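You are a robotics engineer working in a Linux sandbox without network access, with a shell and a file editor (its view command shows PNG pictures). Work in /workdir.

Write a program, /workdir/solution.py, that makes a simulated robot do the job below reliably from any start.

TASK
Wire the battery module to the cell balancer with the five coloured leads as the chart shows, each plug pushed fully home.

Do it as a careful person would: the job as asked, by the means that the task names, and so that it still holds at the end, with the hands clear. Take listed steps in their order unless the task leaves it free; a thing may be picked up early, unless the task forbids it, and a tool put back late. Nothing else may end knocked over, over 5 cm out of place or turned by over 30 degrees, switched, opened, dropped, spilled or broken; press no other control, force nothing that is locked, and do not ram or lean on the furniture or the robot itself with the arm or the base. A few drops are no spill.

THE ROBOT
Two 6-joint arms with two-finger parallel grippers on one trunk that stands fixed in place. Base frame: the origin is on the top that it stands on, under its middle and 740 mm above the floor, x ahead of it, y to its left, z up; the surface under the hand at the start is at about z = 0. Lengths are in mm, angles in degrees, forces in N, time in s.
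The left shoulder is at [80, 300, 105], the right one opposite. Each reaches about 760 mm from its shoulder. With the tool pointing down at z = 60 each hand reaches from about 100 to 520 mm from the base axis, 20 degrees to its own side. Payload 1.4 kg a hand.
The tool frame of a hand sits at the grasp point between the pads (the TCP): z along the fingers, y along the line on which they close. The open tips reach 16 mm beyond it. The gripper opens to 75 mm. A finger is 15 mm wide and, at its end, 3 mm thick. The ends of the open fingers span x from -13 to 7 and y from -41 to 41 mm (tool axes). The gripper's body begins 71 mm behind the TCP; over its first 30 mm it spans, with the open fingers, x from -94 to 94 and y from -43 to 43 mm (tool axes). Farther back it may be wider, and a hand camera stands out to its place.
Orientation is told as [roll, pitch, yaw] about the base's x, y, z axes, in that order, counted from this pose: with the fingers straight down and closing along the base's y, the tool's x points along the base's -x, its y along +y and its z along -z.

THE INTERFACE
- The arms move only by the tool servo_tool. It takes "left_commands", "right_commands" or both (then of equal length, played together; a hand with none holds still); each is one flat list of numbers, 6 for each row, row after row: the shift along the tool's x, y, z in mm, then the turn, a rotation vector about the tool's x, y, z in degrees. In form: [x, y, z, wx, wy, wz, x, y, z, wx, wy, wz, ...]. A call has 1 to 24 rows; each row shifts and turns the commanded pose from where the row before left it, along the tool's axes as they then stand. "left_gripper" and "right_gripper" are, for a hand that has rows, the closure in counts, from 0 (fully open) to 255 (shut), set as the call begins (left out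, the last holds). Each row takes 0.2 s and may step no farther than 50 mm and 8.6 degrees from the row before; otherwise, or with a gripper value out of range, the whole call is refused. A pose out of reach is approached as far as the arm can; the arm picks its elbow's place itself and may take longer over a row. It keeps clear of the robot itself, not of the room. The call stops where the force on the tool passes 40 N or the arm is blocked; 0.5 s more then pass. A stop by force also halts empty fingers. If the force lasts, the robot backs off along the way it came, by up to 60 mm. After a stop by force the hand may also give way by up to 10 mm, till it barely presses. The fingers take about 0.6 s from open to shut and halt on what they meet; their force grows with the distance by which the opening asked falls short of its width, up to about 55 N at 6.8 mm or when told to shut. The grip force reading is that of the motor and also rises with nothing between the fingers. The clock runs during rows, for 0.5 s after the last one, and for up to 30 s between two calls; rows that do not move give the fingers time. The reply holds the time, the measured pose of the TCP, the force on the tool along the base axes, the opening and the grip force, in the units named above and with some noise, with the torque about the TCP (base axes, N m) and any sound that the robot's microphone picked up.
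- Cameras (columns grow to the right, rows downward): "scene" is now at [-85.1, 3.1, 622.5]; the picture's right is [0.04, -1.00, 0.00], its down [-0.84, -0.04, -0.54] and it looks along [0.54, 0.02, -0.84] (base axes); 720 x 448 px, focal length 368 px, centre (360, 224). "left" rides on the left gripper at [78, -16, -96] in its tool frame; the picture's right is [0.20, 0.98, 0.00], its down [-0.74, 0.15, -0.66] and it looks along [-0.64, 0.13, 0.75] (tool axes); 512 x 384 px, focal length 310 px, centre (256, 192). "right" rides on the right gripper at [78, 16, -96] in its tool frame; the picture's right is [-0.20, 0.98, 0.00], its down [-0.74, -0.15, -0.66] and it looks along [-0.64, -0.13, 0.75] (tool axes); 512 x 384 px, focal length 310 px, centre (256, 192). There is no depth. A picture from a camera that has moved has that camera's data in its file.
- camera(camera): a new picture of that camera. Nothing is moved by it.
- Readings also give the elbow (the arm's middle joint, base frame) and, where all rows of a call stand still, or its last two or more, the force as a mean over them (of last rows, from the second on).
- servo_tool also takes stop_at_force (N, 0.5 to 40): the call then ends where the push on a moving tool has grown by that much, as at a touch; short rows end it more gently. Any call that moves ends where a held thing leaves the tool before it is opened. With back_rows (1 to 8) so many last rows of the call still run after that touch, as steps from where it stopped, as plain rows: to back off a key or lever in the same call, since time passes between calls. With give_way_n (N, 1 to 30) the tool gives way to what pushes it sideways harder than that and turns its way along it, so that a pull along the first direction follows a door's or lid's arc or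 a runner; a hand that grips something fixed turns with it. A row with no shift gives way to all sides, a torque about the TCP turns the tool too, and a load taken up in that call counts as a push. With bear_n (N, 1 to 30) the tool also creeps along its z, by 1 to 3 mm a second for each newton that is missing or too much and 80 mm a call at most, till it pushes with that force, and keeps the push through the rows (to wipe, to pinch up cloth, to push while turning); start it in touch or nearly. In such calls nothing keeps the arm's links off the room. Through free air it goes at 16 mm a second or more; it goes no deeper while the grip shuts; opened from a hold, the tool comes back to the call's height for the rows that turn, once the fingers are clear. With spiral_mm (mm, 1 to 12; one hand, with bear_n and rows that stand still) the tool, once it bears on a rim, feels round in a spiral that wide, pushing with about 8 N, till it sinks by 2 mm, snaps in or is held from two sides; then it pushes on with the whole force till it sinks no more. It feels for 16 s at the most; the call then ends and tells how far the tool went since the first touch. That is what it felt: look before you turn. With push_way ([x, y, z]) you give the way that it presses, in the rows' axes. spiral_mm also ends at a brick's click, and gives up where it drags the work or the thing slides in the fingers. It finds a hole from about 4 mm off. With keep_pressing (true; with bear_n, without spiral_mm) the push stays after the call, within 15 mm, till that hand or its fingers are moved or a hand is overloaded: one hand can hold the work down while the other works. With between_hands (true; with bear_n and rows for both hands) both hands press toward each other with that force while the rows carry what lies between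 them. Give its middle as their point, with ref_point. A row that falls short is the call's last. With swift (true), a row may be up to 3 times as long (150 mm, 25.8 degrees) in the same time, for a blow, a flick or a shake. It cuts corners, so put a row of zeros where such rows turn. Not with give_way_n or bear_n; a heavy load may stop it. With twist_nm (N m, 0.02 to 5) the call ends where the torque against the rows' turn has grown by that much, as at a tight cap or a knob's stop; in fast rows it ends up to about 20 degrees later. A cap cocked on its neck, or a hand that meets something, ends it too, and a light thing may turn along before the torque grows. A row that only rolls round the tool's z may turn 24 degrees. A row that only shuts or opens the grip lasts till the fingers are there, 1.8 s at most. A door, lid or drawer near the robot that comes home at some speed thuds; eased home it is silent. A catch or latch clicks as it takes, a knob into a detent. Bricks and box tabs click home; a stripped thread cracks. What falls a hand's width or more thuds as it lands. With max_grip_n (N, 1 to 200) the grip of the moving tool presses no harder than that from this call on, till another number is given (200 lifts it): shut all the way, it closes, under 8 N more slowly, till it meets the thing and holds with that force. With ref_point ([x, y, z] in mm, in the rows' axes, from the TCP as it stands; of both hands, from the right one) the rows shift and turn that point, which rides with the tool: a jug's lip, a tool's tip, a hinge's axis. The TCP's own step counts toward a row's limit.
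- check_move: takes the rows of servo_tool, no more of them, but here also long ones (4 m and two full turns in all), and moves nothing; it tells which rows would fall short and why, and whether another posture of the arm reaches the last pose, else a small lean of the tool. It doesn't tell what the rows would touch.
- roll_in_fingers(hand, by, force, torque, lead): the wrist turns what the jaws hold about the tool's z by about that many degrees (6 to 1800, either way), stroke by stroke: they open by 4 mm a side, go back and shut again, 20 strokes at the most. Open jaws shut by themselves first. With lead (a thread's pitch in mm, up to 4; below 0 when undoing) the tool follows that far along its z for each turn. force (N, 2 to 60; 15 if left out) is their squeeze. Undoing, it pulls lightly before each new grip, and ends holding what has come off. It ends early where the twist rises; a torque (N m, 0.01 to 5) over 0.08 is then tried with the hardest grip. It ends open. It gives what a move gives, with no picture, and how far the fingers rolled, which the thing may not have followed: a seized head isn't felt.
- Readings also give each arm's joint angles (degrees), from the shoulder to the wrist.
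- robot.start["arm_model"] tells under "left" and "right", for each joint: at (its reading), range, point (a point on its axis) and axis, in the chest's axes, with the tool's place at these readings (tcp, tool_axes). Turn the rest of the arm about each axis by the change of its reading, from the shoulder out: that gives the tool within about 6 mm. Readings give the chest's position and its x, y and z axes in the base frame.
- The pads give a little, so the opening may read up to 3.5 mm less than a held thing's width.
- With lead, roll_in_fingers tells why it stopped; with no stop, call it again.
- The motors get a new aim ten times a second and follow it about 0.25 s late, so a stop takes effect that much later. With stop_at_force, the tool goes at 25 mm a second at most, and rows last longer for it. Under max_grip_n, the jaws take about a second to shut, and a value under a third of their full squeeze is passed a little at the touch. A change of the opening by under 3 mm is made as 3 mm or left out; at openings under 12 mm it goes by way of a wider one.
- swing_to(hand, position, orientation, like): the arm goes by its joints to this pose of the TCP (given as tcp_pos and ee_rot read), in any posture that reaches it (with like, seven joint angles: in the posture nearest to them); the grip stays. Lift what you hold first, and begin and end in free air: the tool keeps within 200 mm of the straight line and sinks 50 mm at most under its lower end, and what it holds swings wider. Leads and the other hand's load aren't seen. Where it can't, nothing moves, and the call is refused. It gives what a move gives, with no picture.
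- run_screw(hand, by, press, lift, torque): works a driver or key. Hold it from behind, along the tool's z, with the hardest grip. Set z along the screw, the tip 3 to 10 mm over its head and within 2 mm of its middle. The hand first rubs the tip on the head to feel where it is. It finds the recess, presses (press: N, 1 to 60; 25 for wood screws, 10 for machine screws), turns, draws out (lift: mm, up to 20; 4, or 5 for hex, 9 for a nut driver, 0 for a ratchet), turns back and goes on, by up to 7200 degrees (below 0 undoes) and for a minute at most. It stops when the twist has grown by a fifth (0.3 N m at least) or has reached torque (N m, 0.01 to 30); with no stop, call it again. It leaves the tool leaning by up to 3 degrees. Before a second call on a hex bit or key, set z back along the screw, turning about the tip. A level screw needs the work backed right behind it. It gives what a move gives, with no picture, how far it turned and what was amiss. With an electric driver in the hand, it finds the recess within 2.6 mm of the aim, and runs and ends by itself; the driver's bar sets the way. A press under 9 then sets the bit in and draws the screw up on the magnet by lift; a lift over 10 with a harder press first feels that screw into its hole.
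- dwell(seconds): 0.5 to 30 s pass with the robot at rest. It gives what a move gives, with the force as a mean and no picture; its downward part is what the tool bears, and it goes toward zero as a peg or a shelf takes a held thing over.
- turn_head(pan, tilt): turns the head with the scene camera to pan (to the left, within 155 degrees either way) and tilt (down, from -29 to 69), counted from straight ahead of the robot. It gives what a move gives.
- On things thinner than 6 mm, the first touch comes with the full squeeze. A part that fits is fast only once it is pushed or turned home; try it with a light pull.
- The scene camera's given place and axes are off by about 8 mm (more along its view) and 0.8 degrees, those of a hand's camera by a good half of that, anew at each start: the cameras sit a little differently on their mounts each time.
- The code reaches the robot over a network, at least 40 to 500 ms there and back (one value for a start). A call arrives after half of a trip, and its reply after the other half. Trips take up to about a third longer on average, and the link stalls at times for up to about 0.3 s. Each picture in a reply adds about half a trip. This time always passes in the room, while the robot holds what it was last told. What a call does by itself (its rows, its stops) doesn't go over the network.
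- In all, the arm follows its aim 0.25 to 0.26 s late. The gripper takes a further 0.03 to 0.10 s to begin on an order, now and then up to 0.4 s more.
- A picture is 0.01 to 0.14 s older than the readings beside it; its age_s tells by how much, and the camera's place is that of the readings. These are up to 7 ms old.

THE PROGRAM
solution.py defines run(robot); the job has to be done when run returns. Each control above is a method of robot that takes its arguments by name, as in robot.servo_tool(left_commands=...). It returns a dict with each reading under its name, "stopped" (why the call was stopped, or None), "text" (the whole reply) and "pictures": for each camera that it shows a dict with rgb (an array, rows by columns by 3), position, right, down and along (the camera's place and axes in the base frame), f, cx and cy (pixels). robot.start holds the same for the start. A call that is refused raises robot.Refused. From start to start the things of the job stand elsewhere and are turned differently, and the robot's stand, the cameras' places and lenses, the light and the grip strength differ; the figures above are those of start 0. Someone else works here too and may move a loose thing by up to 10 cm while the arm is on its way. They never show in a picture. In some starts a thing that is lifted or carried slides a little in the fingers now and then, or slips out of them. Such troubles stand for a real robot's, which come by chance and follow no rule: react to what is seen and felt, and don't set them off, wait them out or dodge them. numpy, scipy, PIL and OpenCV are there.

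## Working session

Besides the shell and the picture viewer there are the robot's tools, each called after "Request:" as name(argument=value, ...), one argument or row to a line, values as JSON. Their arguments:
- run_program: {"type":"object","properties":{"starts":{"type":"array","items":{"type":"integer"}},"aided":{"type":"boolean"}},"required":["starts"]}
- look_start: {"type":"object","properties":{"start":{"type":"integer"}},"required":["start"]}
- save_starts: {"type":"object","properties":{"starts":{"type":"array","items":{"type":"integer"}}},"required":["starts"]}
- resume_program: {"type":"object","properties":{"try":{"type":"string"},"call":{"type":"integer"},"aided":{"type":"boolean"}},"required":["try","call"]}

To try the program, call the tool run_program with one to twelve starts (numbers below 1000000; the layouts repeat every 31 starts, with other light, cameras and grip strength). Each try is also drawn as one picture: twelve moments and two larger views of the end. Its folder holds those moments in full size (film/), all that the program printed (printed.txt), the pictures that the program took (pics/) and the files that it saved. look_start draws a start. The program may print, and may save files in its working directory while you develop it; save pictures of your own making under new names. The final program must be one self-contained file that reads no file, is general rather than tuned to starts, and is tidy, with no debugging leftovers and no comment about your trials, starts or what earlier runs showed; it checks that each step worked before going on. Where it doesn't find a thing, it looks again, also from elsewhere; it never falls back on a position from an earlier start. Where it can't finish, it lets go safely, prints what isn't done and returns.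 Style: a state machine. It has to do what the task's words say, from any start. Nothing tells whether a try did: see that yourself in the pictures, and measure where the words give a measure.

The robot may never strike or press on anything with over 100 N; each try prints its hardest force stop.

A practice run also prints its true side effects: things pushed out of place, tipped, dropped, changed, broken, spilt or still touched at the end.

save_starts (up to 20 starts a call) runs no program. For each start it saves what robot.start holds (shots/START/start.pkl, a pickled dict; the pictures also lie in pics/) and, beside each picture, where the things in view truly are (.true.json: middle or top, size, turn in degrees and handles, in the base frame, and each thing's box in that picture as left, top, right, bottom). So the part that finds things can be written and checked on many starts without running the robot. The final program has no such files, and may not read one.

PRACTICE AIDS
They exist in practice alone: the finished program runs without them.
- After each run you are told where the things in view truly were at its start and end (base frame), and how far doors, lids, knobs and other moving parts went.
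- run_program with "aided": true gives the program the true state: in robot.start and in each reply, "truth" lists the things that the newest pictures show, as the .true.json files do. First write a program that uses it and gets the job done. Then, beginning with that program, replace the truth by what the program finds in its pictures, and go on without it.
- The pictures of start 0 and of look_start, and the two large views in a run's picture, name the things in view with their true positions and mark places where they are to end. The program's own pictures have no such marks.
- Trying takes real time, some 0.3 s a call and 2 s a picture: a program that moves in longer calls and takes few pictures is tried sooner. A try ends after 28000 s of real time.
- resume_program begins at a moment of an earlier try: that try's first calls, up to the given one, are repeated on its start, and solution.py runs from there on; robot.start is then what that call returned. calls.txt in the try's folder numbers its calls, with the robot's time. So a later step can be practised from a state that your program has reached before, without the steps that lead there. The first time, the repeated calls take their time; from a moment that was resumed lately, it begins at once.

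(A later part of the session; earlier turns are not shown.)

```bash
cd /workdir && ls && ls dev src runs && cat dev/build.sh && cat src/a_geometry.py
```

```text
dev
out.txt
pics
prog.py
runs
shots
solution.py
src
start0
tmp
tools_m.py
dev:
ba.py
build.sh
calib1.py
calib2.py
col.py
d3.py
e1.py
e2.py
e3.py
e4.py
e5.py
e6.py
e7.py
fing.py
hook.py
hull.py
kin.py
lib0.py
noise.py
pics.py
prof.py
prof2.py
quiet.py
rect.py
res17.py
stiff.py
t_layer.py
t_plug.py
t_scene.py
track.py

runs:
003_start0
004_start0
004_start4
005_start0
006_start0
007_start0
008_start0
009_start0

src:
a_geometry.py
b_sight.py
c_world.py
#!/bin/sh
cd /workdir; cat src/*.py > prog.py
if [ "$1" = final ]; then cp prog.py solution.py; else cat prog.py dev/hook.py > solution.py; fi
"""Wire a battery module to a cell balancer with five banana leads, as the chart shows.

The program has four layers:
  geometry  shapes of the things, of the hands and of the arms,
  sight     one Gaussian belief about cameras, arms and things, fitted to edges in the pictures,
  motion    paths, fine moves and pushes for arms whose joints are soft and have friction,
  job       a state machine that takes the plugs one by one and pushes each home.

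Lengths are in mm, angles in radians, forces in N. A pose is a 4 x 4 matrix. The frame of a plug
lies in the front of its barrel with x along the pin, that of a socket in its mouth with x inward,
that of a box under the middle of its front face with x inward.
"""
import itertools
from collections import namedtuple

import cv2
import numpy as np
from numpy import radians
from numpy.linalg import inv, norm
from scipy.spatial.transform import Rotation

# ---------------------------------------------------------------- geometry

X, Y, Z = np.eye(3)
HANDS = ("left", "right")
COLOURS = ("black", "white", "yellow", "blue", "red")

Box = namedtuple("Box", "width depth face_top top light_face socket_names")
BOXES = {
    "module": Box(198.5, 135, 97.4, 114, True, ("B-", "B1", "B2", "B3", "B+")),
    "balancer": Box(204, 150, 122, 122, False, ("COM", "1", "2", "3", "4")),
}
FOOT, SOCKET_HEIGHT, SOCKET_PITCH, DISC_RADIUS, HOLE_RADIUS = 0.8, 39.4, 34, 9.4, 1.8
PIN, BARREL, BOOT, PLUG_RADIUS, LEAD_SPAN = 18, 28, 9, 6, 270

FINGER_TIP = np.array([7.3, 0, 13.5])
FINGER_SLANT = -0.082
FINGER_STATIONS = np.array([0, 4, 10, 18, 26, 34, 42, 50, 58, 85])
FINGER_THICKNESS = np.array([2.2, 2.7, 3.4, 4.3, 5.0, 6.9, 9.7, 12.3, 14.9, 40])
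FINGER_BREADTH = np.array([14.1, 18.2, 24.4, 30.9, 37.1, 43.3, 49.6, 55.9, 62.2, 85])
FINGER_HULL_SLOPE = 1.27
CAMERA_MIDDLE, CAMERA_HALF = np.array([93, 16, -108]), 12


def turn(vector):
    return cv2.Rodrigues(np.asarray(vector, float))[0]


def turn_of(matrix):
    return cv2.Rodrigues(np.ascontiguousarray(matrix))[0].ravel()


def pose(position=(0, 0, 0), rotation=np.eye(3)):
    result = np.eye(4)
    result[:3, :3], result[:3, 3] = rotation, position
    return result


def nudge(six):
    return pose(six[:3], turn(six[3:]))


def upright(x, y, heading, z=0):
    return pose((x, y, z), turn(heading * Z))


def heading_of(frame):
    return np.arctan2(frame[1, 0], frame[0, 0])


def apply(frame, points):
    return np.asarray(points) @ frame[:3, :3].T + frame[:3, 3]


def shifted(frame, vector):
    return pose(frame[:3, 3] + vector, frame[:3, :3])


def distance(a, b):
    return norm(a[:3, 3] - b[:3, 3])


def grid(*axes):
    return np.stack(np.meshgrid(*axes, indexing="ij"), -1).reshape(-1, len(axes)).astype(float)


def tool_attitude(pitch):
    """Fingers down and closing along y, then swung forward by the pitch."""
    return turn(-pitch * Y) @ np.diag([-1.0, 1, -1])


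def socket_in_box(row):
    return pose((0, (2 - row) * SOCKET_PITCH, SOCKET_HEIGHT))


def box_bounds(box):
    return np.array([0, -box.width / 2, 0]), np.array([box.depth, box.width / 2, box.top])


def box_gap(box, frame, points):
    """Distance of each point from a box, negative inside it."""
    low, high = box_bounds(box)
    local = apply(inv(frame), points)
    beyond = np.maximum(low - local, local - high)
    return norm(np.maximum(beyond, 0), axis=-1) + np.minimum(beyond.max(-1), 0)


def hidden_by_box(box, frame, eye, points, margin=0):
    low, high = box_bounds(box)
    start = apply(inv(frame), eye)
    ray = apply(inv(frame), points) - start + 1e-9
    a, b = (low - margin - start) / ray, (high + margin - start) / ray
    enter, leave = np.minimum(a, b).max(-1), np.maximum(a, b).min(-1)
    return (enter < leave) & (enter < 1) & (leave > 0)


def on_finger(points):
    """From a finger's own axes, which start at its tip, to the tool frame."""
    return np.asarray(points, float) @ turn(FINGER_SLANT * Y).T + FINGER_TIP


def finger_points(width, side, breadth=FINGER_BREADTH):
    return on_finger([(-share * b, side * (width / 2 + t * (1 - 0.5 * share) * outer), -a)
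                      for a, t, b in zip(FINGER_STATIONS, FINGER_THICKNESS, breadth)
                      for share in (0, 0.5, 1) for outer in (0, 1)])


def body_points():
    return grid(np.linspace(-94, 20, 4), np.linspace(-43, 43, 3), (-68, -101))


def hand_points(hand, width):
    """Points on the outside of a hand, in its tool frame."""
    hull = FINGER_BREADTH[0] + FINGER_HULL_SLOPE * np.minimum(FINGER_STATIONS, 70)
    camera = CAMERA_MIDDLE * (1, -1 if hand == "left" else 1, 1) + CAMERA_HALF * grid(*[(-1, 1)] * 3)
    wrist = grid((-40, 40), (-40, 40), (-150, -200))
    return np.vstack([finger_points(width, 1, hull), finger_points(width, -1, hull), body_points(), camera, wrist])


class Chain:
    """Kinematics of one six-joint arm."""
    JOINTS = [0, 1, 3, 4, 5, 6]
    TURN_WEIGHT = np.array([1, 1, 1, 200, 200, 200.0])

    def __init__(self, start, hand):
        model, chest = start["arm_model"][hand], np.array(start["chest position"])
        self.rest = radians(model["at"])[self.JOINTS]
        self.limits = radians(model["range"])[self.JOINTS]
        self.points = np.array(model["point"])[self.JOINTS] + chest
        axes = np.array(model["axis"], float)[self.JOINTS]
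        self.axes = axes / norm(axes, axis=1, keepdims=True)
        self.tool = pose(model["tcp"] + chest, Rotation.from_matrix(np.transpose(model["tool_axes"])).as_matrix())

    def links(self, q):
        """The tool's pose, and a point and the axis of each joint."""
        rotation, shift = np.eye(3), np.zeros(3)
        points, axes = np.empty((6, 3)), np.empty((6, 3))
        for i in range(6):
            points[i], axes[i] = rotation @ self.points[i] + shift, rotation @ self.axes[i]
            rotation = rotation @ turn(self.axes[i] * (q[i] - self.rest[i]))
            shift = points[i] - rotation @ self.points[i]
        return pose(shift, rotation) @ self.tool, points, axes

    def forward(self, q):
        return self.links(q)[0]

    def jacobian(self, q, point=(0, 0, 0)):
        tool, points, axes = self.links(q)
        return np.vstack([np.cross(axes, apply(tool, point) - points).T, axes.T])

    def solve(self, target, seed=None, margin=0.0):
        """Joint angles for a pose of the tool, or None if it is out of reach."""
        if seed is None:
            wrist = apply(target, (0, 0, -180)) - self.points[0]
            bearing = np.arctan2(wrist[1], wrist[0])
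            twist = np.arctan2(target[0, 1], target[1, 1]) + bearing
            seed = [-bearing, 0.3, 1.9, 0.7, np.pi / 2, np.angle(np.exp(1j * twist))]
        low, high = self.limits[:, 0] + margin, self.limits[:, 1] - margin
        q = np.clip(seed, low, high)
        for _ in range(25):
            tool = self.forward(q)
            error = np.r_[target[:3, 3] - tool[:3, 3], turn_of(target[:3, :3] @ tool[:3, :3].T)] * self.TURN_WEIGHT
            if norm(error) < 0.03:
                return q
            jacobian = self.jacobian(q) * self.TURN_WEIGHT[:, None]
            step = np.linalg.solve(jacobian.T @ jacobian + 25 * np.eye(6), jacobian.T @ error)
            q = np.clip(q + step * min(1, 0.5 / np.abs(step).max()), low, high)
        return None
```

```bash
cd /workdir && cat src/b_sight.py
```

```text
# ---------------------------------------------------------------- sight

GAMMA = 2.2
TABLE_COLOUR = np.array([0.555, 1.0, 0.8], np.float32)
# Hue and strength of the leads in the plane (red, blue) from which the table's colour is taken out.
LEAD_TINTS = {"red": (0.02, 2.2), "yellow": (-0.44, 3.0), "white": (0.49, 3.0), "blue": (1.57, 1.5)}

# Points of an outline, the way along it and out of it, and the colour channel and its outward slope there.
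Outline = namedtuple("Outline", "points along outward channel slope")


def ramp(values, zero, one):
    return np.clip((values - zero) / (one - zero), 0, 1)


def sample(image, pixels):
    flat = pixels.reshape(-1, 2).astype(np.float32)
    rows = np.resize(flat, (len(flat) // 1024 + 1, 1024, 2))
    return cv2.remap(image, rows, None, cv2.INTER_LINEAR).ravel()[:len(flat)].reshape(pixels.shape[:-1])


def outline_part(points, along, outward, channel, slope):
    count = len(points)
    return Outline(np.asarray(points, float), np.broadcast_to(along, (count, 3)), np.broadcast_to(outward, (count, 3)),
                   np.full(count, channel), np.full(count, slope))


def joined(parts):
    return Outline(*map(np.concatenate, zip(*parts)))


def ring(centre, radius, count, channel, slope):
    angles = (np.arange(count) + 0.5) * 2 * np.pi / count
    outward = np.outer(np.cos(angles), Y) + np.outer(np.sin(angles), Z)
    return outline_part(centre + radius * outward, np.cross(X, outward), outward, channel, slope)


def selected(outline, mask):
    return Outline(*(field[mask] for field in outline))


def face_outline(box, free_rows):
    shade = 1 if box.light_face else -1
    across, up = np.linspace(-0.47, 0.47, 30) * box.width, np.linspace(0.08, 0.92, 10) * box.face_top
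    parts = [outline_part(grid(0, across, FOOT), Y, -Z, "green", 1),
             outline_part(grid(0, across[::2], box.face_top), Y, Z, "light", 1)]
    parts += [outline_part(grid(0, side * box.width / 2, up), Z, side * Y, "light", -shade) for side in (-1, 1)]
    for row in free_rows:
        centre = socket_in_box(row)[:3, 3]
        parts += [ring(centre, DISC_RADIUS, 20, "light", shade), ring(centre, HOLE_RADIUS, 8, "light", 1)]
    return joined(parts)


def finger_outline(width, camera_y):
    back = np.arange(1.5, 57, 1.5)
    thickness = np.interp(back, FINGER_STATIONS, FINGER_THICKNESS)
    breadth = np.interp(back, FINGER_STATIONS, FINGER_BREADTH)
    parts = []
    for side in (-1, 1):
        inner = np.c_[0 * back, np.full(len(back), side * width / 2), -back]
        edges = [(inner + np.outer(thickness, side * Y), side * Y)]
        if side * camera_y < width / 2 - 1:
            edges.append(((inner - np.outer(breadth, X))[back < 45], -X))
        else:
            edges.append((inner, -side * Y))
        edges.append((grid(0, side * (width / 2 + np.array([0.7, 1.1, 1.5])), 0), Z))
        for points, outward in edges:
            points = on_finger(points)
            parts.append(outline_part(points, np.gradient(points, axis=0), outward, "light", 1))
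    return joined(parts)


def plug_outline(colour, eye):
    """The silhouette of a barrel and its boot as seen from a point in the plug's frame."""
    bearing = np.arctan2(eye[2], eye[1])
    spread = np.arccos(min(1, PLUG_RADIUS / norm(eye[1:])))
    parts = []
    for x in (0, -BARREL):
        rim = ring(x * X, PLUG_RADIUS, 36, colour, -1)
        near_side = rim.outward @ eye > PLUG_RADIUS
        end_seen = eye[0] > 0 if x == 0 else eye[0] < -BARREL
        toward_cable = np.abs(rim.outward @ (0, np.cos(bearing), np.sin(bearing))) > 0.88
        way = np.tile(X if x == 0 else -X, (36, 1))
        oblique = norm(eye[1:]) > 0.5 * abs(eye[0])
        parts.append(selected(rim._replace(outward=way if oblique else rim.outward),
                              (near_side != end_seen) & ~(toward_cable & ((x < 0) or oblique))))
    for angle in (bearing - spread, bearing + spread):
        outward = np.array([0, np.cos(angle), np.sin(angle)])
        parts.append(outline_part(grid(np.linspace(2 - BARREL, -2, 10), 0, 0) + PLUG_RADIUS * outward, X, outward, colour, -1))
    return joined(parts)


class Belief:
    """Named blocks of numbers with one joint Gaussian spread."""

    def __init__(self):
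        self.slots, self.mean, self.cov = {}, np.zeros(0), np.zeros((0, 0))

    def __getitem__(self, name):
        return self.mean[self.slots[name]]

    def reset(self, name, sigma, mean=0):
        if name not in self.slots:
            self.slots[name] = len(self.mean) + np.arange(len(sigma))
            self.mean, self.cov = np.pad(self.mean, (0, len(sigma))), np.pad(self.cov, (0, len(sigma)))
        slot = self.slots[name]
        self.mean[slot], self.cov[slot], self.cov[:, slot] = mean, 0, 0
        self.loosen(name, sigma)

    def loosen(self, name, sigma):
        self.cov[self.slots[name], self.slots[name]] += np.square(sigma)


class View:
    """One picture, its colour channels, and where its camera stood according to the belief."""

    def __init__(self, picture, blocks, camera, tool=None):
        self.blocks, self.camera, self.tool = blocks, camera, tool
        self.focal, self.centre = picture["f"], np.array([picture["cx"], picture["cy"]]) - 0.5
        rgb = cv2.GaussianBlur(picture["rgb"].astype(np.float32), (0, 0), 0.7)
        table = rgb[(rgb[..., 1] > 1.3 * rgb[..., 0]) & (rgb[..., 1] > 1.05 * rgb[..., 2]) & (rgb[..., 1] > 70)]
        rgb *= TABLE_COLOUR / (np.median(table, 0) if len(table) > 3000 else 135 * TABLE_COLOUR)
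        self.linear = rgb ** GAMMA
        r, g, b = np.moveaxis(rgb, -1, 0)
        total = r + g + b + 0.3
        light, green = np.log(total / 3 + 0.08), 4 * (g - 0.7 * r - 0.3 * b) / total
        self.channels = {
            "light": light, "green": green,
            "red": 2 * (r - np.maximum(g, b)) / total,
            "yellow": 2.5 * (np.minimum(r, g) - b) / total,
            "blue": 3 * (b - np.maximum(r, g)) / total,
            "white": np.log(rgb.min(-1) + 0.2),
            "black": -0.5 * light - green,
        }
        self.free = np.zeros(r.shape, np.uint8)
        self.free[3:-3, 3:-3] = 1

    def likeness(self, name):
        """How much each pixel looks like a surface of that colour, from 0 to 1."""
        channel, zero, one = {"green": ("green", 0.2, 0.4), "white": ("white", -0.1, 0.25),
                              "blue": ("blue", 0, 0.4), "black": ("light", -0.2, -0.5)}[name]
        return ramp(self.channels[channel], zero, one)

    def project(self, points, frame=np.eye(4)):
        local = apply(inv(self.camera()) @ frame, points)
        return np.where(local[..., 2:] > 1, local[..., :2] / np.maximum(local[..., 2:], 1) * self.focal + self.centre, -99)

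    def cover(self, points, frame=np.eye(4), margin=3):
        """Mark the convex hull of some points as hiding what lies behind it."""
        local = apply(inv(self.camera()) @ frame, points)
        pixels = self.project(np.asarray(points)[local[:, 2] > 10], frame)
        if len(pixels) > 2:
            hull = cv2.convexHull(np.round(pixels).astype(np.int32))
            cv2.fillConvexPoly(self.free, hull, 0)
            cv2.polylines(self.free, [hull], True, 0, max(1, 2 * margin))

    def shows(self, points, frame=np.eye(4)):
        return sample(self.free, self.project(points, frame)) > 0

    def trace(self, outline, frame):
        """Where an outline falls in the picture, and its outward normals there."""
        pixels = self.project(outline.points, frame)
        along = self.project(outline.points + 0.3 * outline.along, frame) - pixels
        normals = along[:, ::-1] * (1, -1) / (norm(along, axis=1, keepdims=True) + 1e-9)
        outward = self.project(outline.points + 0.3 * outline.outward, frame) - pixels
        return pixels, normals * np.sign((outward * normals).sum(1, keepdims=True))

    def edges(self, outline, pixels, normals, reach):
        """The offset of the best edge along each normal, and whether there is one."""
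        steps = np.arange(-reach - 1, reach + 1.01, 0.5)
        probes = pixels[:, None] + normals[:, None] * steps[:, None]
        values = np.zeros(probes.shape[:2])
        for name in set(outline.channel):
            values[outline.channel == name] = sample(self.channels[name], probes[outline.channel == name])
        slopes, steps = (values[:, 2:] - values[:, :-2]) * outline.slope[:, None], steps[1:-1]
        peak = np.argmax((slopes * np.exp(-0.5 * (steps / reach) ** 2))[:, 1:-1], 1) + 1
        a, b, c = (slopes[np.arange(len(peak)), peak + k] for k in (-1, 0, 1))
        fine = np.clip(0.25 * (a - c) / np.minimum(a - 2 * b + c, -1e-6), -0.25, 0.25)
        return steps[peak] + fine, (b >= a) & (b >= c) & (b > 0.03)

    def edge_directions(self, names):
        fields = []
        for name in names:
            smooth = cv2.GaussianBlur(self.channels[name], (0, 0), 1.3)
            slope = np.dstack([cv2.Sobel(smooth, -1, 1, 0), cv2.Sobel(smooth, -1, 0, 1)]) / 8
            fields.append(slope / np.sqrt((slope ** 2).sum(-1, keepdims=True) + 0.02 ** 2))
        return np.array(fields)


class Fit:
    """Corrects the belief so that an outline, carried by a believed frame, lies on the edges of a picture."""

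    def __init__(self, belief, view, outline, frame, blocks):
        self.belief, self.view, self.outline, self.frame = belief, view, outline, frame
        self.slots = np.concatenate([belief.slots[name] for name in view.blocks + blocks])
        self.prior, self.cov = belief.mean.copy(), belief.cov[np.ix_(self.slots, self.slots)]
        self.hits, self.gain = 0.0, None

    def linearised(self):
        pixels, normals = self.view.trace(self.outline, self.frame())
        columns = []
        for slot in self.slots:
            self.belief.mean[slot] += 1e-4
            columns.append((self.view.project(self.outline.points, self.frame()) - pixels) / 1e-4)
            self.belief.mean[slot] -= 1e-4
        return pixels, normals, np.stack(columns, -1)

    def step(self, jacobian, misses, weights):
        moved = (self.belief.mean - self.prior)[self.slots]
        weighted = jacobian.T * weights
        self.gain = inv(np.eye(len(self.slots)) + weighted @ jacobian @ self.cov)
        self.information = self.gain @ weighted @ jacobian
        pull = self.gain @ weighted @ (misses + jacobian @ moved)
        self.belief.mean = self.prior + self.belief.cov[:, self.slots] @ pull

    def search(self):
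        """Try shifts of the outline, in several shapes that the belief allows, and adopt the best."""
        pixels, normals, jacobian = self.linearised()
        values, vectors = np.linalg.eigh(self.cov)
        root = vectors * np.sqrt(np.maximum(values, 0))
        shift = jacobian.mean(0) @ root
        spread = norm(shift, axis=1)
        if spread.max() < 1.5:
            return
        modes, sizes, _ = np.linalg.svd(((jacobian - jacobian.mean(0)) @ root).reshape(-1, len(root)), full_matrices=False)
        levels = [np.linspace(-2, 2, min(7, 2 * int(size / len(pixels) ** 0.5 / 1.2) + 1) + 2)[1:-1] * 1.3 * size for size in sizes[:3]]
        du, dv = (np.arange(-int(s * 1.5 + 1), int(s * 1.5 + 2)) * 2 for s in np.minimum(spread, 22))
        penalty = 0.012 * ((du / spread[0]) ** 2 + (dv[:, None] / spread[1]) ** 2)
        names, channel = np.unique(self.outline.channel, return_inverse=True)
        fields = self.view.edge_directions(names)
        best, found = -np.inf, pixels
        for amounts in itertools.product(*levels):
            shape = pixels + (modes[:, :3] @ amounts).reshape(-1, 2)
            u, v = np.round(shape).astype(int).T
            met = fields[channel[:, None, None], np.clip(v[:, None, None] + dv[:, None], 0, fields.shape[1] - 1),
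                         np.clip(u[:, None, None] + du, 0, fields.shape[2] - 1)]
            score = np.einsum("nvuk,nk->vu", met, normals * self.outline.slope[:, None]) / len(shape) - penalty
            if score.max() > best:
                row, column = np.unravel_index(score.argmax(), score.shape)
                best, found = score.max(), shape + (du[column], dv[row])
        for _ in range(2):
            self.step(jacobian.reshape(-1, len(root)), (found - pixels).ravel(), np.full(pixels.size, 5 / len(pixels)))
            pixels, normals, jacobian = self.linearised()

    def run(self, least_hits):
        """Fit, and keep the result if at least that share of the outline has met an edge."""
        if len(self.outline.points) < 15:
            return False
        self.search()
        for reach in (4, 3, 2, 1.5, 1.5):
            pixels, normals, jacobian = self.linearised()
            misses, found = self.view.edges(self.outline, pixels, normals, reach)
            weights = found / (1 + (3 * misses / reach) ** 2) * min(4, 150 / len(pixels))
            self.step(np.einsum("nk,nkj->nj", normals, jacobian), misses, weights)
        self.hits = np.mean(found & (np.abs(misses) < 0.8))
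        if self.hits < least_hits:
            self.belief.mean = self.prior
            return False
        across = self.belief.cov[:, self.slots]
        cov = self.belief.cov - across @ self.information @ across.T
        self.belief.cov = (cov + cov.T) / 2
        return True


def search_box(view, box):
    """Roughly where a box stands, from the colours of its face, its top and the table before it."""
    across = np.linspace(-0.45, 0.45, 8) * box.width
    parts = [(grid(0, across, np.array([0.12, 0.85]) * box.face_top), "white" if box.light_face else "black", 1),
             (grid((15, 110), across, box.top), "blue" if box.light_face else "white", 1),
             (grid(0, (-0.58 * box.width, 0.58 * box.width), np.linspace(10, 90, 4)), "white" if box.light_face else "black", -0.4),
             (grid((15, 60, 110), (-0.58 * box.width, 0.58 * box.width), box.top), "blue" if box.light_face else "white", -0.4),
             (grid(-10, across, 0), "green", 1)]
    maps = {name: cv2.blur(view.likeness(name), (3, 3)) for _, name, _ in parts}
    places = grid(np.arange(240, 660, 8), np.arange(-400, 400, 8), 0)
    best = (-np.inf, None)
    for heading in radians(np.arange(-66, 67, 6)):
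        score = sum(weight * sample(maps[name], view.project(places[:, None] + points @ turn(heading * Z).T)).mean(1)
                    for points, name, weight in parts)
        if score.max() > best[0]:
            best = (score.max(), (*places[score.argmax(), :2], heading))
    return best[1] if best[0] > 1.5 else None


class TopView:
    """A part of the table as one picture shows it, drawn from straight above."""
    CELL = 2
    debug = []

    def __init__(self, view, boxes, low, high):
        self.view = view
        self.axes = [np.arange(a, b, self.CELL) for a, b in zip(low, high)]
        self.points = grid(*self.axes, PLUG_RADIUS).reshape(len(self.axes[0]), -1, 3)
        self.pixels = view.project(self.points)
        self.seen = view.shows(self.points)
        for name, frame in boxes.items():
            self.seen &= ~hidden_by_box(BOXES[name], frame, view.camera()[:3, 3], self.points, 2)
        self.table = sample(view.likeness("green"), self.pixels) * self.seen

    def layer(self, colour):
        """The share of each cell that a lead of that colour covers."""
        r, g, b = (sample(np.ascontiguousarray(self.view.linear[..., k]), self.pixels) for k in range(3))
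        tint = r - g * TABLE_COLOUR[0] ** GAMMA + 1j * (b - g * TABLE_COLOUR[2] ** GAMMA)
        if colour == "black":
            around = cv2.medianBlur(np.clip(np.where(self.seen, g, 1) * 128, 1, 255).astype(np.uint8), 19) / 128
            return ramp(g / around, 0.9, 0.3).astype(np.float32) * ramp(np.abs(tint), 0.5, 0.25) * self.seen
        hue, strength = LEAD_TINTS[colour]
        tolerance = 0.6 if colour == "blue" else 0.22
        return (ramp(np.abs(tint), 0.15, strength) * ramp(np.abs(np.angle(tint) - hue), 1.3 * tolerance, 0.7 * tolerance) * self.seen).astype(np.float32)

    def read(self, layer, points):
        return sample(layer, ((points[..., :2] - self.points[0, 0, :2]) / self.CELL)[..., ::-1])

    def clutter(self, points):
        return 1 - self.read(self.table, points).mean()

    def plugs(self, colour):
        """Frames of the plugs of one colour, best first: a short thick bar with a cable at one end."""
        layer = self.layer(colour)
        offsets = grid(*[np.arange(-12, 13) * self.CELL] * 2).reshape(25, 25, 2)
        headings, scores = radians(np.arange(0, 180, 7.5)), []
        for heading in headings:
            along, aside = np.moveaxis(np.abs(offsets @ turn(heading * Z)[:2, :2]), -1, 0)
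            barrel = ramp(along, 15, 13) * ramp(aside, 6, 4)
            border = ramp(along, 23, 21) * ramp(aside, 15, 13) * np.where(along < 17, ramp(aside, 8, 10), ramp(aside, 4, 6))
            scores.append(cv2.filter2D(layer, -1, barrel / barrel.sum() - 1.3 * border / border.sum()))
        best, which = np.max(scores, 0), np.argmax(scores, 0)
        best *= cv2.blur(self.table, (17, 17)) > 0.3
        found = []
        while best.max() > 0.15 and len(found) < 3:
            cell = np.unravel_index(best.argmax(), best.shape)
            middle, heading = self.points[cell], headings[which[cell]]
            way = max((heading, heading - np.pi), key=lambda h: self.cable_behind(layer, middle, h))
            self.debug.append((colour,middle,best.max(),self.cable_behind(layer, middle, way),self.cable_behind(layer, middle, way+np.pi),way))
            if self.cable_behind(layer, middle, way) > 0.1:
                found.append(upright(*middle[:2], way, PLUG_RADIUS) @ pose(BARREL / 2 * X))
            best[norm(self.points - middle, axis=-1) < 16] = 0
        return found

    def cable_behind(self, layer, middle, heading):
        radii, angles = np.arange(18, 56, 3), heading + np.pi + np.linspace(-0.4, 0.4, 15)
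        fan = middle[:2] + radii[:, None, None] * np.c_[np.cos(angles), np.sin(angles)]
        hidden = 1 - self.read(self.seen.astype(np.float32), fan)
        return np.maximum(self.read(layer, fan), 0.25 * hidden).max(1).mean()
```

```bash
cd /workdir && cat src/c_world.py
```

```text
class World:
    """What is known about the cameras, the true places of the hands, the boxes and the plug at hand."""
    PLUG_LYING = (8, 6, 1.2, 0, 0.05, 0.15)
    PLUG_HELD = (2.0, 0.3, 1.3, 0, 0.04, 0.012)

    def __init__(self, robot):
        self.robot, self.belief = robot, Belief()
        self.chains = {hand: Chain(robot.start, hand) for hand in HANDS}
        self.readings = robot.start
        self.mounts = {hand: inv(self.read_pose(hand)) @ self.given_pose(robot.start["pictures"][hand]) for hand in HANDS}
        self.last_seen_from = {hand: self.joints(hand) for hand in HANDS}
        self.belief.reset("scene eye", [7, 7, 12] + [0.014] * 3)
        for hand in HANDS:
            self.belief.reset(hand + " joints", radians([1.5, 1.2, 1.2, 2, 2, 2]))
            self.belief.reset(hand + " eye", [4, 4, 5] + [0.007] * 3)
        self.seated = {name: set() for name in BOXES}
        self.plug_base, self.holder = np.eye(4), None

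    @staticmethod
    def given_pose(picture):
        axes = np.transpose([picture[key] for key in ("right", "down", "along")])
        return pose(picture["position"], Rotation.from_matrix(axes).as_matrix())

    def read_pose(self, hand):
        attitude = Rotation.from_euler("xyz", self.readings[hand + "_ee_rot"], degrees=True).as_matrix()
        return pose(self.readings[hand + "_tcp_pos"], attitude @ tool_attitude(0))

    def joints(self, hand, tool=None):
        rough = radians(self.readings[hand + "_joint angles"])[Chain.JOINTS]
        fine = self.chains[hand].solve(self.read_pose(hand) if tool is None else tool, rough, -0.1)
        return rough if fine is None else fine

    def tool(self, hand, q=None):
        """The true pose of a tool at these joint readings, or at the present ones."""
        return self.chains[hand].forward((self.joints(hand) if q is None else q) + self.belief[hand + " joints"])

    def width(self, hand):
        return self.readings[hand + "_width"]

    def box(self, name):
        return upright(*self.belief[name])

    def boxes(self):
        return {name: self.box(name) for name in BOXES if name in self.belief.slots}

    def socket(self, name, row):
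        return self.box(name) @ socket_in_box(row)

    def plug(self):
        """The plug at hand: in the base frame while it lies, in the tool frame while it is held."""
        return self.plug_base @ nudge(self.belief["plug"])

    def expect_plug(self, frame, holder=None):
        self.plug_base, self.holder = frame, holder
        self.belief.reset("plug", self.PLUG_HELD if holder else self.PLUG_LYING)

    def scene_view(self, picture=None):
        picture = picture or self.robot.camera(camera="scene")["pictures"]["scene"]
        given, belief = self.given_pose(picture), self.belief
        belief.reset("sway", [0.5] * 3 + [0.001] * 3)
        view = View(picture, ["scene eye", "sway"], lambda: given @ nudge(belief["scene eye"] + belief["sway"]))
        for hand in HANDS:
            self.cover_arm(view, hand)
        view.cover(grid((-55, 75), (-60, 60), (0, 40)))
        return view

    def cover_arm(self, view, hand):
        q = self.joints(hand) + self.belief[hand + " joints"]
        tool, points, _ = self.chains[hand].links(q)
        corners = grid(*[(-42, 42)] * 3)
        for a, b in itertools.pairwise(points):
            view.cover(np.vstack([a + corners, b + corners]))
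        view.cover(points[0] * (1, 1, 0) + grid((-50, 50), (-110, 110), (0, 25)))
        view.cover(hand_points(hand, self.width(hand)), tool)

    def hand_view(self, hand, picture=None):
        """A picture from a hand, whose fingers in it tell how the camera sits on its mount."""
        picture = picture or self.robot.camera(camera=hand)["pictures"][hand]
        belief, mount = self.belief, self.mounts[hand]
        q = self.joints(hand, self.given_pose(picture) @ inv(mount))
        belief.loosen(hand + " joints", 0.006 * np.sqrt(np.abs(q - self.last_seen_from[hand]) + 0.01))
        self.last_seen_from[hand] = q
        belief.reset("sway", [0.15] * 3 + [0.0007] * 3)

        def tool():
            return self.tool(hand, q)

        view = View(picture, [hand + " joints", hand + " eye", "sway"],
                    lambda: tool() @ mount @ nudge(belief[hand + " eye"] + belief["sway"]), tool)
        if self.holder != hand:
            fingers = finger_outline(self.width(hand), mount[1, 3])
            Fit(belief, view, selected(fingers, view.shows(fingers.points, tool())), tool, []).run(0.5)
        return view

    def cover_hand(self, view, hand):
        for side in (-1, 1):
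            points = finger_points(self.width(hand), side)
            view.cover(points[:48], view.tool())
            view.cover(points[42:], view.tool())
        view.cover(body_points(), view.tool())
        self.cover_arm(view, HANDS[1 - HANDS.index(hand)])

    def cover_seated_plugs(self, view):
        for name, rows in self.seated.items():
            for row in rows:
                view.cover(grid((0, -BARREL - BOOT), (-7, 7), (-7, 7)), self.socket(name, row), 1)

    def fit_box(self, view, name):
        frame, eye = self.box(name), view.camera()[:3, 3]
        outline = face_outline(BOXES[name], set(range(5)) - self.seated[name])
        visible = view.shows(outline.points, frame) & (apply(inv(frame), eye)[0] < -0.3 * norm(eye - frame[:3, 3]))
        for other, place in self.boxes().items():
            if other != name:
                visible &= ~hidden_by_box(BOXES[other], place, eye, apply(frame, outline.points), 1)
        return visible.sum() >= 50 and Fit(self.belief, view, selected(outline, visible), lambda: self.box(name), [name]).run(0.45)

    def find_box(self, view, name):
        """Follow a box where it is believed to be, else search the whole picture for it."""
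        if name in self.belief.slots and self.fit_box(view, name):
            return True
        place = search_box(view, BOXES[name])
        if place is None:
            return False
        self.belief.reset(name, (8, 8, 0.06), place)
        return self.fit_box(view, name)
```

```bash
cd /workdir && cat dev/lib0.py dev/e7.py dev/quiet.py dev/pics.py; cat dev/t_scene.py; cat tools_m.py
```

```text
import numpy as np, pickle, time
from scipy.spatial.transform import Rotation as Rot
R0=np.diag([-1.,1,-1])
def rpy(r,p,y): return Rot.from_euler('xyz',[r,p,y],degrees=True).as_matrix()@R0
def to_rpy(R): return Rot.from_matrix(R@R0).as_euler('xyz',degrees=True)
LOG=[]
class Dev:
    def __init__(s,robot,start=None):
        s.r=robot; s.last=robot.start; LOG.append(('start',robot.start))
        s.cmd={h:s.pose(h) for h in ('left','right')}
        s.K={h:Kin(start or robot.start,h) for h in s.cmd}
    def pose(s,h): return np.array(s.last[h+'_tcp_pos'],float),rpy(*s.last[h+'_ee_rot'])
    def call(s,name,tag='',**k):
        r=getattr(s.r,name)(**k)
        if 'left_tcp_pos' in r: s.last=r
        r['cmd']=dict(s.cmd); r['state']={k:v for k,v in s.last.items() if k not in('pictures','state','truth')}
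        LOG.append((tag or name,r)); return r
    def cam(s,c,tag=''):
        return s.call('camera',tag=tag or 'cam_'+c,camera=c)
    def rows(s,p0,R0_,p1,R1,step=30,ang=6,n=None):
        rv=Rot.from_matrix(R0_.T@R1).as_rotvec()
        n=n or int(max(1,np.ceil(np.linalg.norm(p1-p0)/step),np.ceil(np.degrees(np.linalg.norm(rv))/ang)))
        out=[]
        for i in range(n):
            Ri=R0_@Rot.from_rotvec(rv*i/n).as_matrix()
            out.append(list(Ri.T@(p1-p0)/n)+list(np.degrees(rv)/n))
        return out
    def move(s,h,p,R,grip=None,step=30,hold=0,tag='',n=None,**k):
        p=np.array(p,float)
        q,e=s.K[h].ik(p,R)
        if e>1: print('UNREACHABLE',h,p,to_rpy(R)); return
        rows=s.rows(*s.cmd[h],p,R,step,n=n)+[[0]*6]*hold
        s.cmd[h]=(p,R)
        while rows:
            a={h+'_commands':[float(v) for r in rows[:24] for v in r]}
            if grip is not None: a[h+'_gripper']=int(grip)
            r=s.call('servo_tool',tag=tag,**a,**k); rows=rows[24:]
            if r['stopped']: break
        q,Q=s.pose(h)
        dq=np.array(r[h+'_joint angles'])[Kin.J]-np.degrees(s.K[h].ik(p,R)[0])
        print(tag,h[0],'t',r['time'],'at',q.round(1),to_rpy(Q).round(1),'err',(q-p).round(1),np.degrees(Rot.from_matrix(Q@R.T).as_rotvec()).round(1),'dq',dq.round(1),'F',r[h+'_contact_force'],'w',r[h+'_width'],r[h+'_finger_force'],r['stopped'] or '', 'REACH' if 'out of reach' in r['text'] else '')
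        if r['stopped'] and 'now the measured' in r['stopped']: s.cmd[h]=s.pose(h)
        return r
    def save(s): pickle.dump(LOG,open('log.pkl','wb'))
np.set_printoptions(suppress=True,linewidth=200)
KP=np.array([80,80,80,10,10,10.])
class Dev2(Dev):
    def __init__(s,robot):
        super().__init__(robot)
        b=np.radians([.3,.65,.7,.55,.45,.4]); s.lead={h:np.array([-b,b]) for h in s.cmd}
    def q(s,h): return s.K[h].ik(*s.pose(h),np.radians(s.last[h+'_joint angles'])[Kin.J])[0]
    def settle(s,h,p,R,n=5,tol=0.3,tag='settle',hold=1):
        p=np.array(p,float); K=s.K[h]; L=s.lead[h]
        for i in range(n):
            a,A=s.pose(h)
            if np.linalg.norm(a-p)<tol and np.degrees(np.linalg.norm(logR(A@R.T)))<.5: break
            q=s.q(h); qd=K.ik(p,R,q)[0]; e=qd-q; go=np.abs(e)>np.radians([.03,.04,.04,.06,.08,.15]); k=(e>0).astype(int); I=np.arange(6)
            qc=np.where(go,qd+L[k,I],q+L.mean(0))
            s.move(h,*K.fk(qc),tag=tag,hold=hold)
            q2=s.q(h); L[k[go],I[go]]=(qc-q2)[go]
            a,A=s.pose(h); print('   left over',(a-p).round(2),np.degrees(logR(A@R.T)).round(1),np.degrees(e).round(2),np.degrees(qd-q2).round(2))
    def push(s,h,p,R,F,tag='push',**k):
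        K=s.K[h]; qd=K.ik(np.array(p,float),R,s.q(h))[0]; J=K.fk(qd,True)[2]
        qc=qd+J[:3].T@np.array(F)/1000/KP+s.lead[h].mean(0)
        r=s.move(h,*K.fk(qc),tag=tag,step=12,hold=2,**k); a,A=s.pose(h)
        q=s.q(h); w=np.linalg.solve(K.fk(q,True)[2].T,KP*(qc-q-s.lead[h].mean(0))); 
        print('   F',F,'off',(a-p).round(1),np.degrees(logR(A@R.T)).round(1),'est',(w[:3]*1000).round(1),w[3:].round(2),'read',r[h+'_contact_force'],r[h+'_wrist_torque'])
        return r
def run(robot):
    robot.start.update(ST)
    d=D3(robot); d.cmd={h:(np.array(c[0]),np.array(c[1])) for h,c in CMD.items()}
    h='left'; K=d.K[h]; lead=np.array([MID[h]-BAND*.8,MID[h]+BAND*.8]); I=np.arange(6); way=np.ones(6,int)
    a=np.radians(-3); n=np.array([np.cos(a),np.sin(a),0]); s=np.array([-n[1],n[0],0]); Z=np.array([0,0,1.])
    A=rpy(-1.8,-46,0.7); tipt=rpy(-1.8,-47,0.6).T@(42*n-9*Z); hole=np.array([364.6,192.5,53.8])+rpy(-1.8,-47,0.6)@tipt-5*n
    A=rpy(-1.8,-47,0.6)
    def tip():
        p,R=d.pose(h); e=p+R@tipt-hole; return np.array([e@n,e@s,e[2]])
    def glide(t,F=0,learn=True,rows=3):
        q=d.q(h); qd=K.ik(hole+t[0]*n+t[1]*s+t[2]*Z-A@tipt,A,q)[0]; e=qd-q
        go=np.abs(e)>np.radians(.06); k=(e>0).astype(int)
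        qc=np.where(go,qd+lead[k,I],q+lead.mean(0))+K.fk(qd,True)[2][:3].T@(n*F)/1000/KP
        p,R=K.fk(qc); rws=d.rows(*d.cmd[h],p,R,n=max(rows,int(np.linalg.norm(p-d.cmd[h][0])/12)+1))+[[0]*6]; d.cmd[h]=(p,R)
        r=d.call('servo_tool',left_commands=[float(v) for x in rws for v in x]); q2=d.q(h)
        if r['stopped']: d.cmd[h]=d.pose(h)
        mv=go&(np.abs(q2-q)>np.radians(.1))&(np.sign(q2-q)==np.sign(e))
        if learn: lead[k[mv],I[mv]]+=.7*((qc-q2)[mv]-lead[k[mv],I[mv]])
        T=d.plug('black',hole); print(np.round(t,1),F,'err',(tip()-t).round(1),'e',np.degrees(e).round(2),'lag',np.degrees(qc-q2).round(2),T['centre'],T['tilt'],r['left_contact_force'],r['stopped'] or '')
    try:
        for o in ((0,0),(2,0),(-2,0),(0,2),(0,-2),(3,0),(-3,0),(0,3),(0,-3),(4,0),(0,4)):
            print('====',o)
            for x in (-18,-12,-7,-2.5): glide(np.array([x,*o]))
            glide(np.array([2,*o]),0,False); glide(np.array([4,*o]),2,False); glide(np.array([6,*o]),4,False)
            t=tip(); glide(np.array([-6,t[1],t[2]]),0,False)
    finally:
        d.save()
import builtins
OUT=open('out.txt','w')
def print(*a): builtins.print(*a,file=OUT,flush=True)
import pickle,sys
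sys.path.insert(0,'.')
from tools_m import *
L=pickle.load(open(f'runs/{sys.argv[1]}/log.pkl','rb'))
ims=[];lab=[]
for i,(t,r) in enumerate(L):
    if t.startswith('cam_'):
        for c,p in r['pictures'].items(): ims.append((p['rgb'][::-1,::-1,::-1] if c!='scene' else p['rgb'][...,::-1]).copy()); lab.append(f'{i} {c}')
a,b=(int(sys.argv[2]),int(sys.argv[3])) if len(sys.argv)>2 else (0,12)
print(len(ims)); montage(ims[a:b],4,'tmp/a.png',0.8,lab[a:b])
import sys,pickle,json,time; sys.path.insert(0,'.')
from prog import *; import prog; from tools_m import montage
np.set_printoptions(suppress=True,linewidth=170,precision=1)
class R: pass
H=[]; orig=Fit.run
def run(s,l): r=orig(s,l); H.append(round(float(s.hits),2)); return r
Fit.run=run
out={};ims=[]
for s in (list(map(int,sys.argv[1:])) or range(31)):
    r=R(); r.start=pickle.load(open(f'shots/{s}/start.pkl','rb')); T=json.load(open(f'shots/{s}/pics/000_scene.true.json'))['things']
    t0=time.time(); H.clear(); w=World(r)
    for h in HANDS: w.hand_view(h,r.start['pictures'][h])
    v=w.scene_view(r.start['pictures']['scene']); ok=[w.find_box(v,n) for n in('balancer','module')]
    m=[t for t in T if t['name']=='tapped module'][0]; M=upright(*m['centre'][:2],radians(m['yaw']+90))@pose((-67.5,0,0))
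    C=M@inv(w.box('module')); B=C@w.box('balancer')
    top=TopView(v,w.boxes(),(80,-560),(700,560)); rep=[]
    for c in COLOURS:
        F=top.plugs(c); G=[upright(*t['centre'][:2],radians(t['yaw']+90),6)@pose((9.5,0,0)) for t in T if t['name']==c+' banana plug']
        for g in G:
            f=min(F,key=lambda f:distance(C@f,g)) if F else None
            if f is None or distance(C@f,g)>15: rep.append(f'MISS {c} {g[:2,3].round()}')
            elif abs(heading_of(inv(g)@C@f))>.2 or distance(C@f,g)>9: rep.append(f'off {c} {distance(C@f,g):.0f} {np.degrees(heading_of(inv(g)@C@f)):.0f}')
        rep+=[f'FALSE {c} {f[:2,3].round()}' for f in F if min([distance(C@f,g) for g in G]+[99])>15]
    out[s]=(M,B); gaps=min((box_gap(BOXES['balancer'],B,np.array(t['centre'])).round(),t['name'][:5]) for t in T if 'plug' in t['name'])
    print(s,ok,H,'mod err',w.box('module')[:2,3]-M[:2,3],round(np.degrees(heading_of(C)),1),'bal',B[:2,3].round(),round(np.degrees(heading_of(B))),float(gaps[0]),*rep,round(time.time()-t0,1))
    im=r.start['pictures']['scene']['rgb'][...,::-1].copy(); im[v.free==0]//=2
    for n in BOXES:
        lo,hi=box_bounds(BOXES[n])
        for a in v.project(grid(*zip(lo,hi)),w.box(n)): cv2.circle(im,tuple(np.round(a).astype(int).tolist()),2,(0,0,255),-1)
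    ims.append(im)
if len(out)>30: pickle.dump(out,open('tmp/boxes.pkl','wb'))
montage(ims[:4],2,'tmp/a.png',1.2)
import cv2, numpy as np, sys
def montage(files, cols, out, scale=1.0, labels=None):
    ims=[cv2.imread(f) if isinstance(f,str) else f for f in files]
    ims=[cv2.resize(i,None,fx=scale,fy=scale,interpolation=cv2.INTER_CUBIC if scale>1 else cv2.INTER_AREA) for i in ims]
    h=max(i.shape[0] for i in ims); w=max(i.shape[1] for i in ims)
    rows=(len(ims)+cols-1)//cols
    M=np.zeros((rows*h,cols*w,3),np.uint8)
    for k,i in enumerate(ims):
        i=i.copy()
        if labels: cv2.putText(i,str(labels[k]),(5,18),cv2.FONT_HERSHEY_SIMPLEX,0.55,(255,0,255),2)
        M[k//cols*h:k//cols*h+i.shape[0],k%cols*w:k%cols*w+i.shape[1]]=i
    cv2.imwrite(out,M)
```

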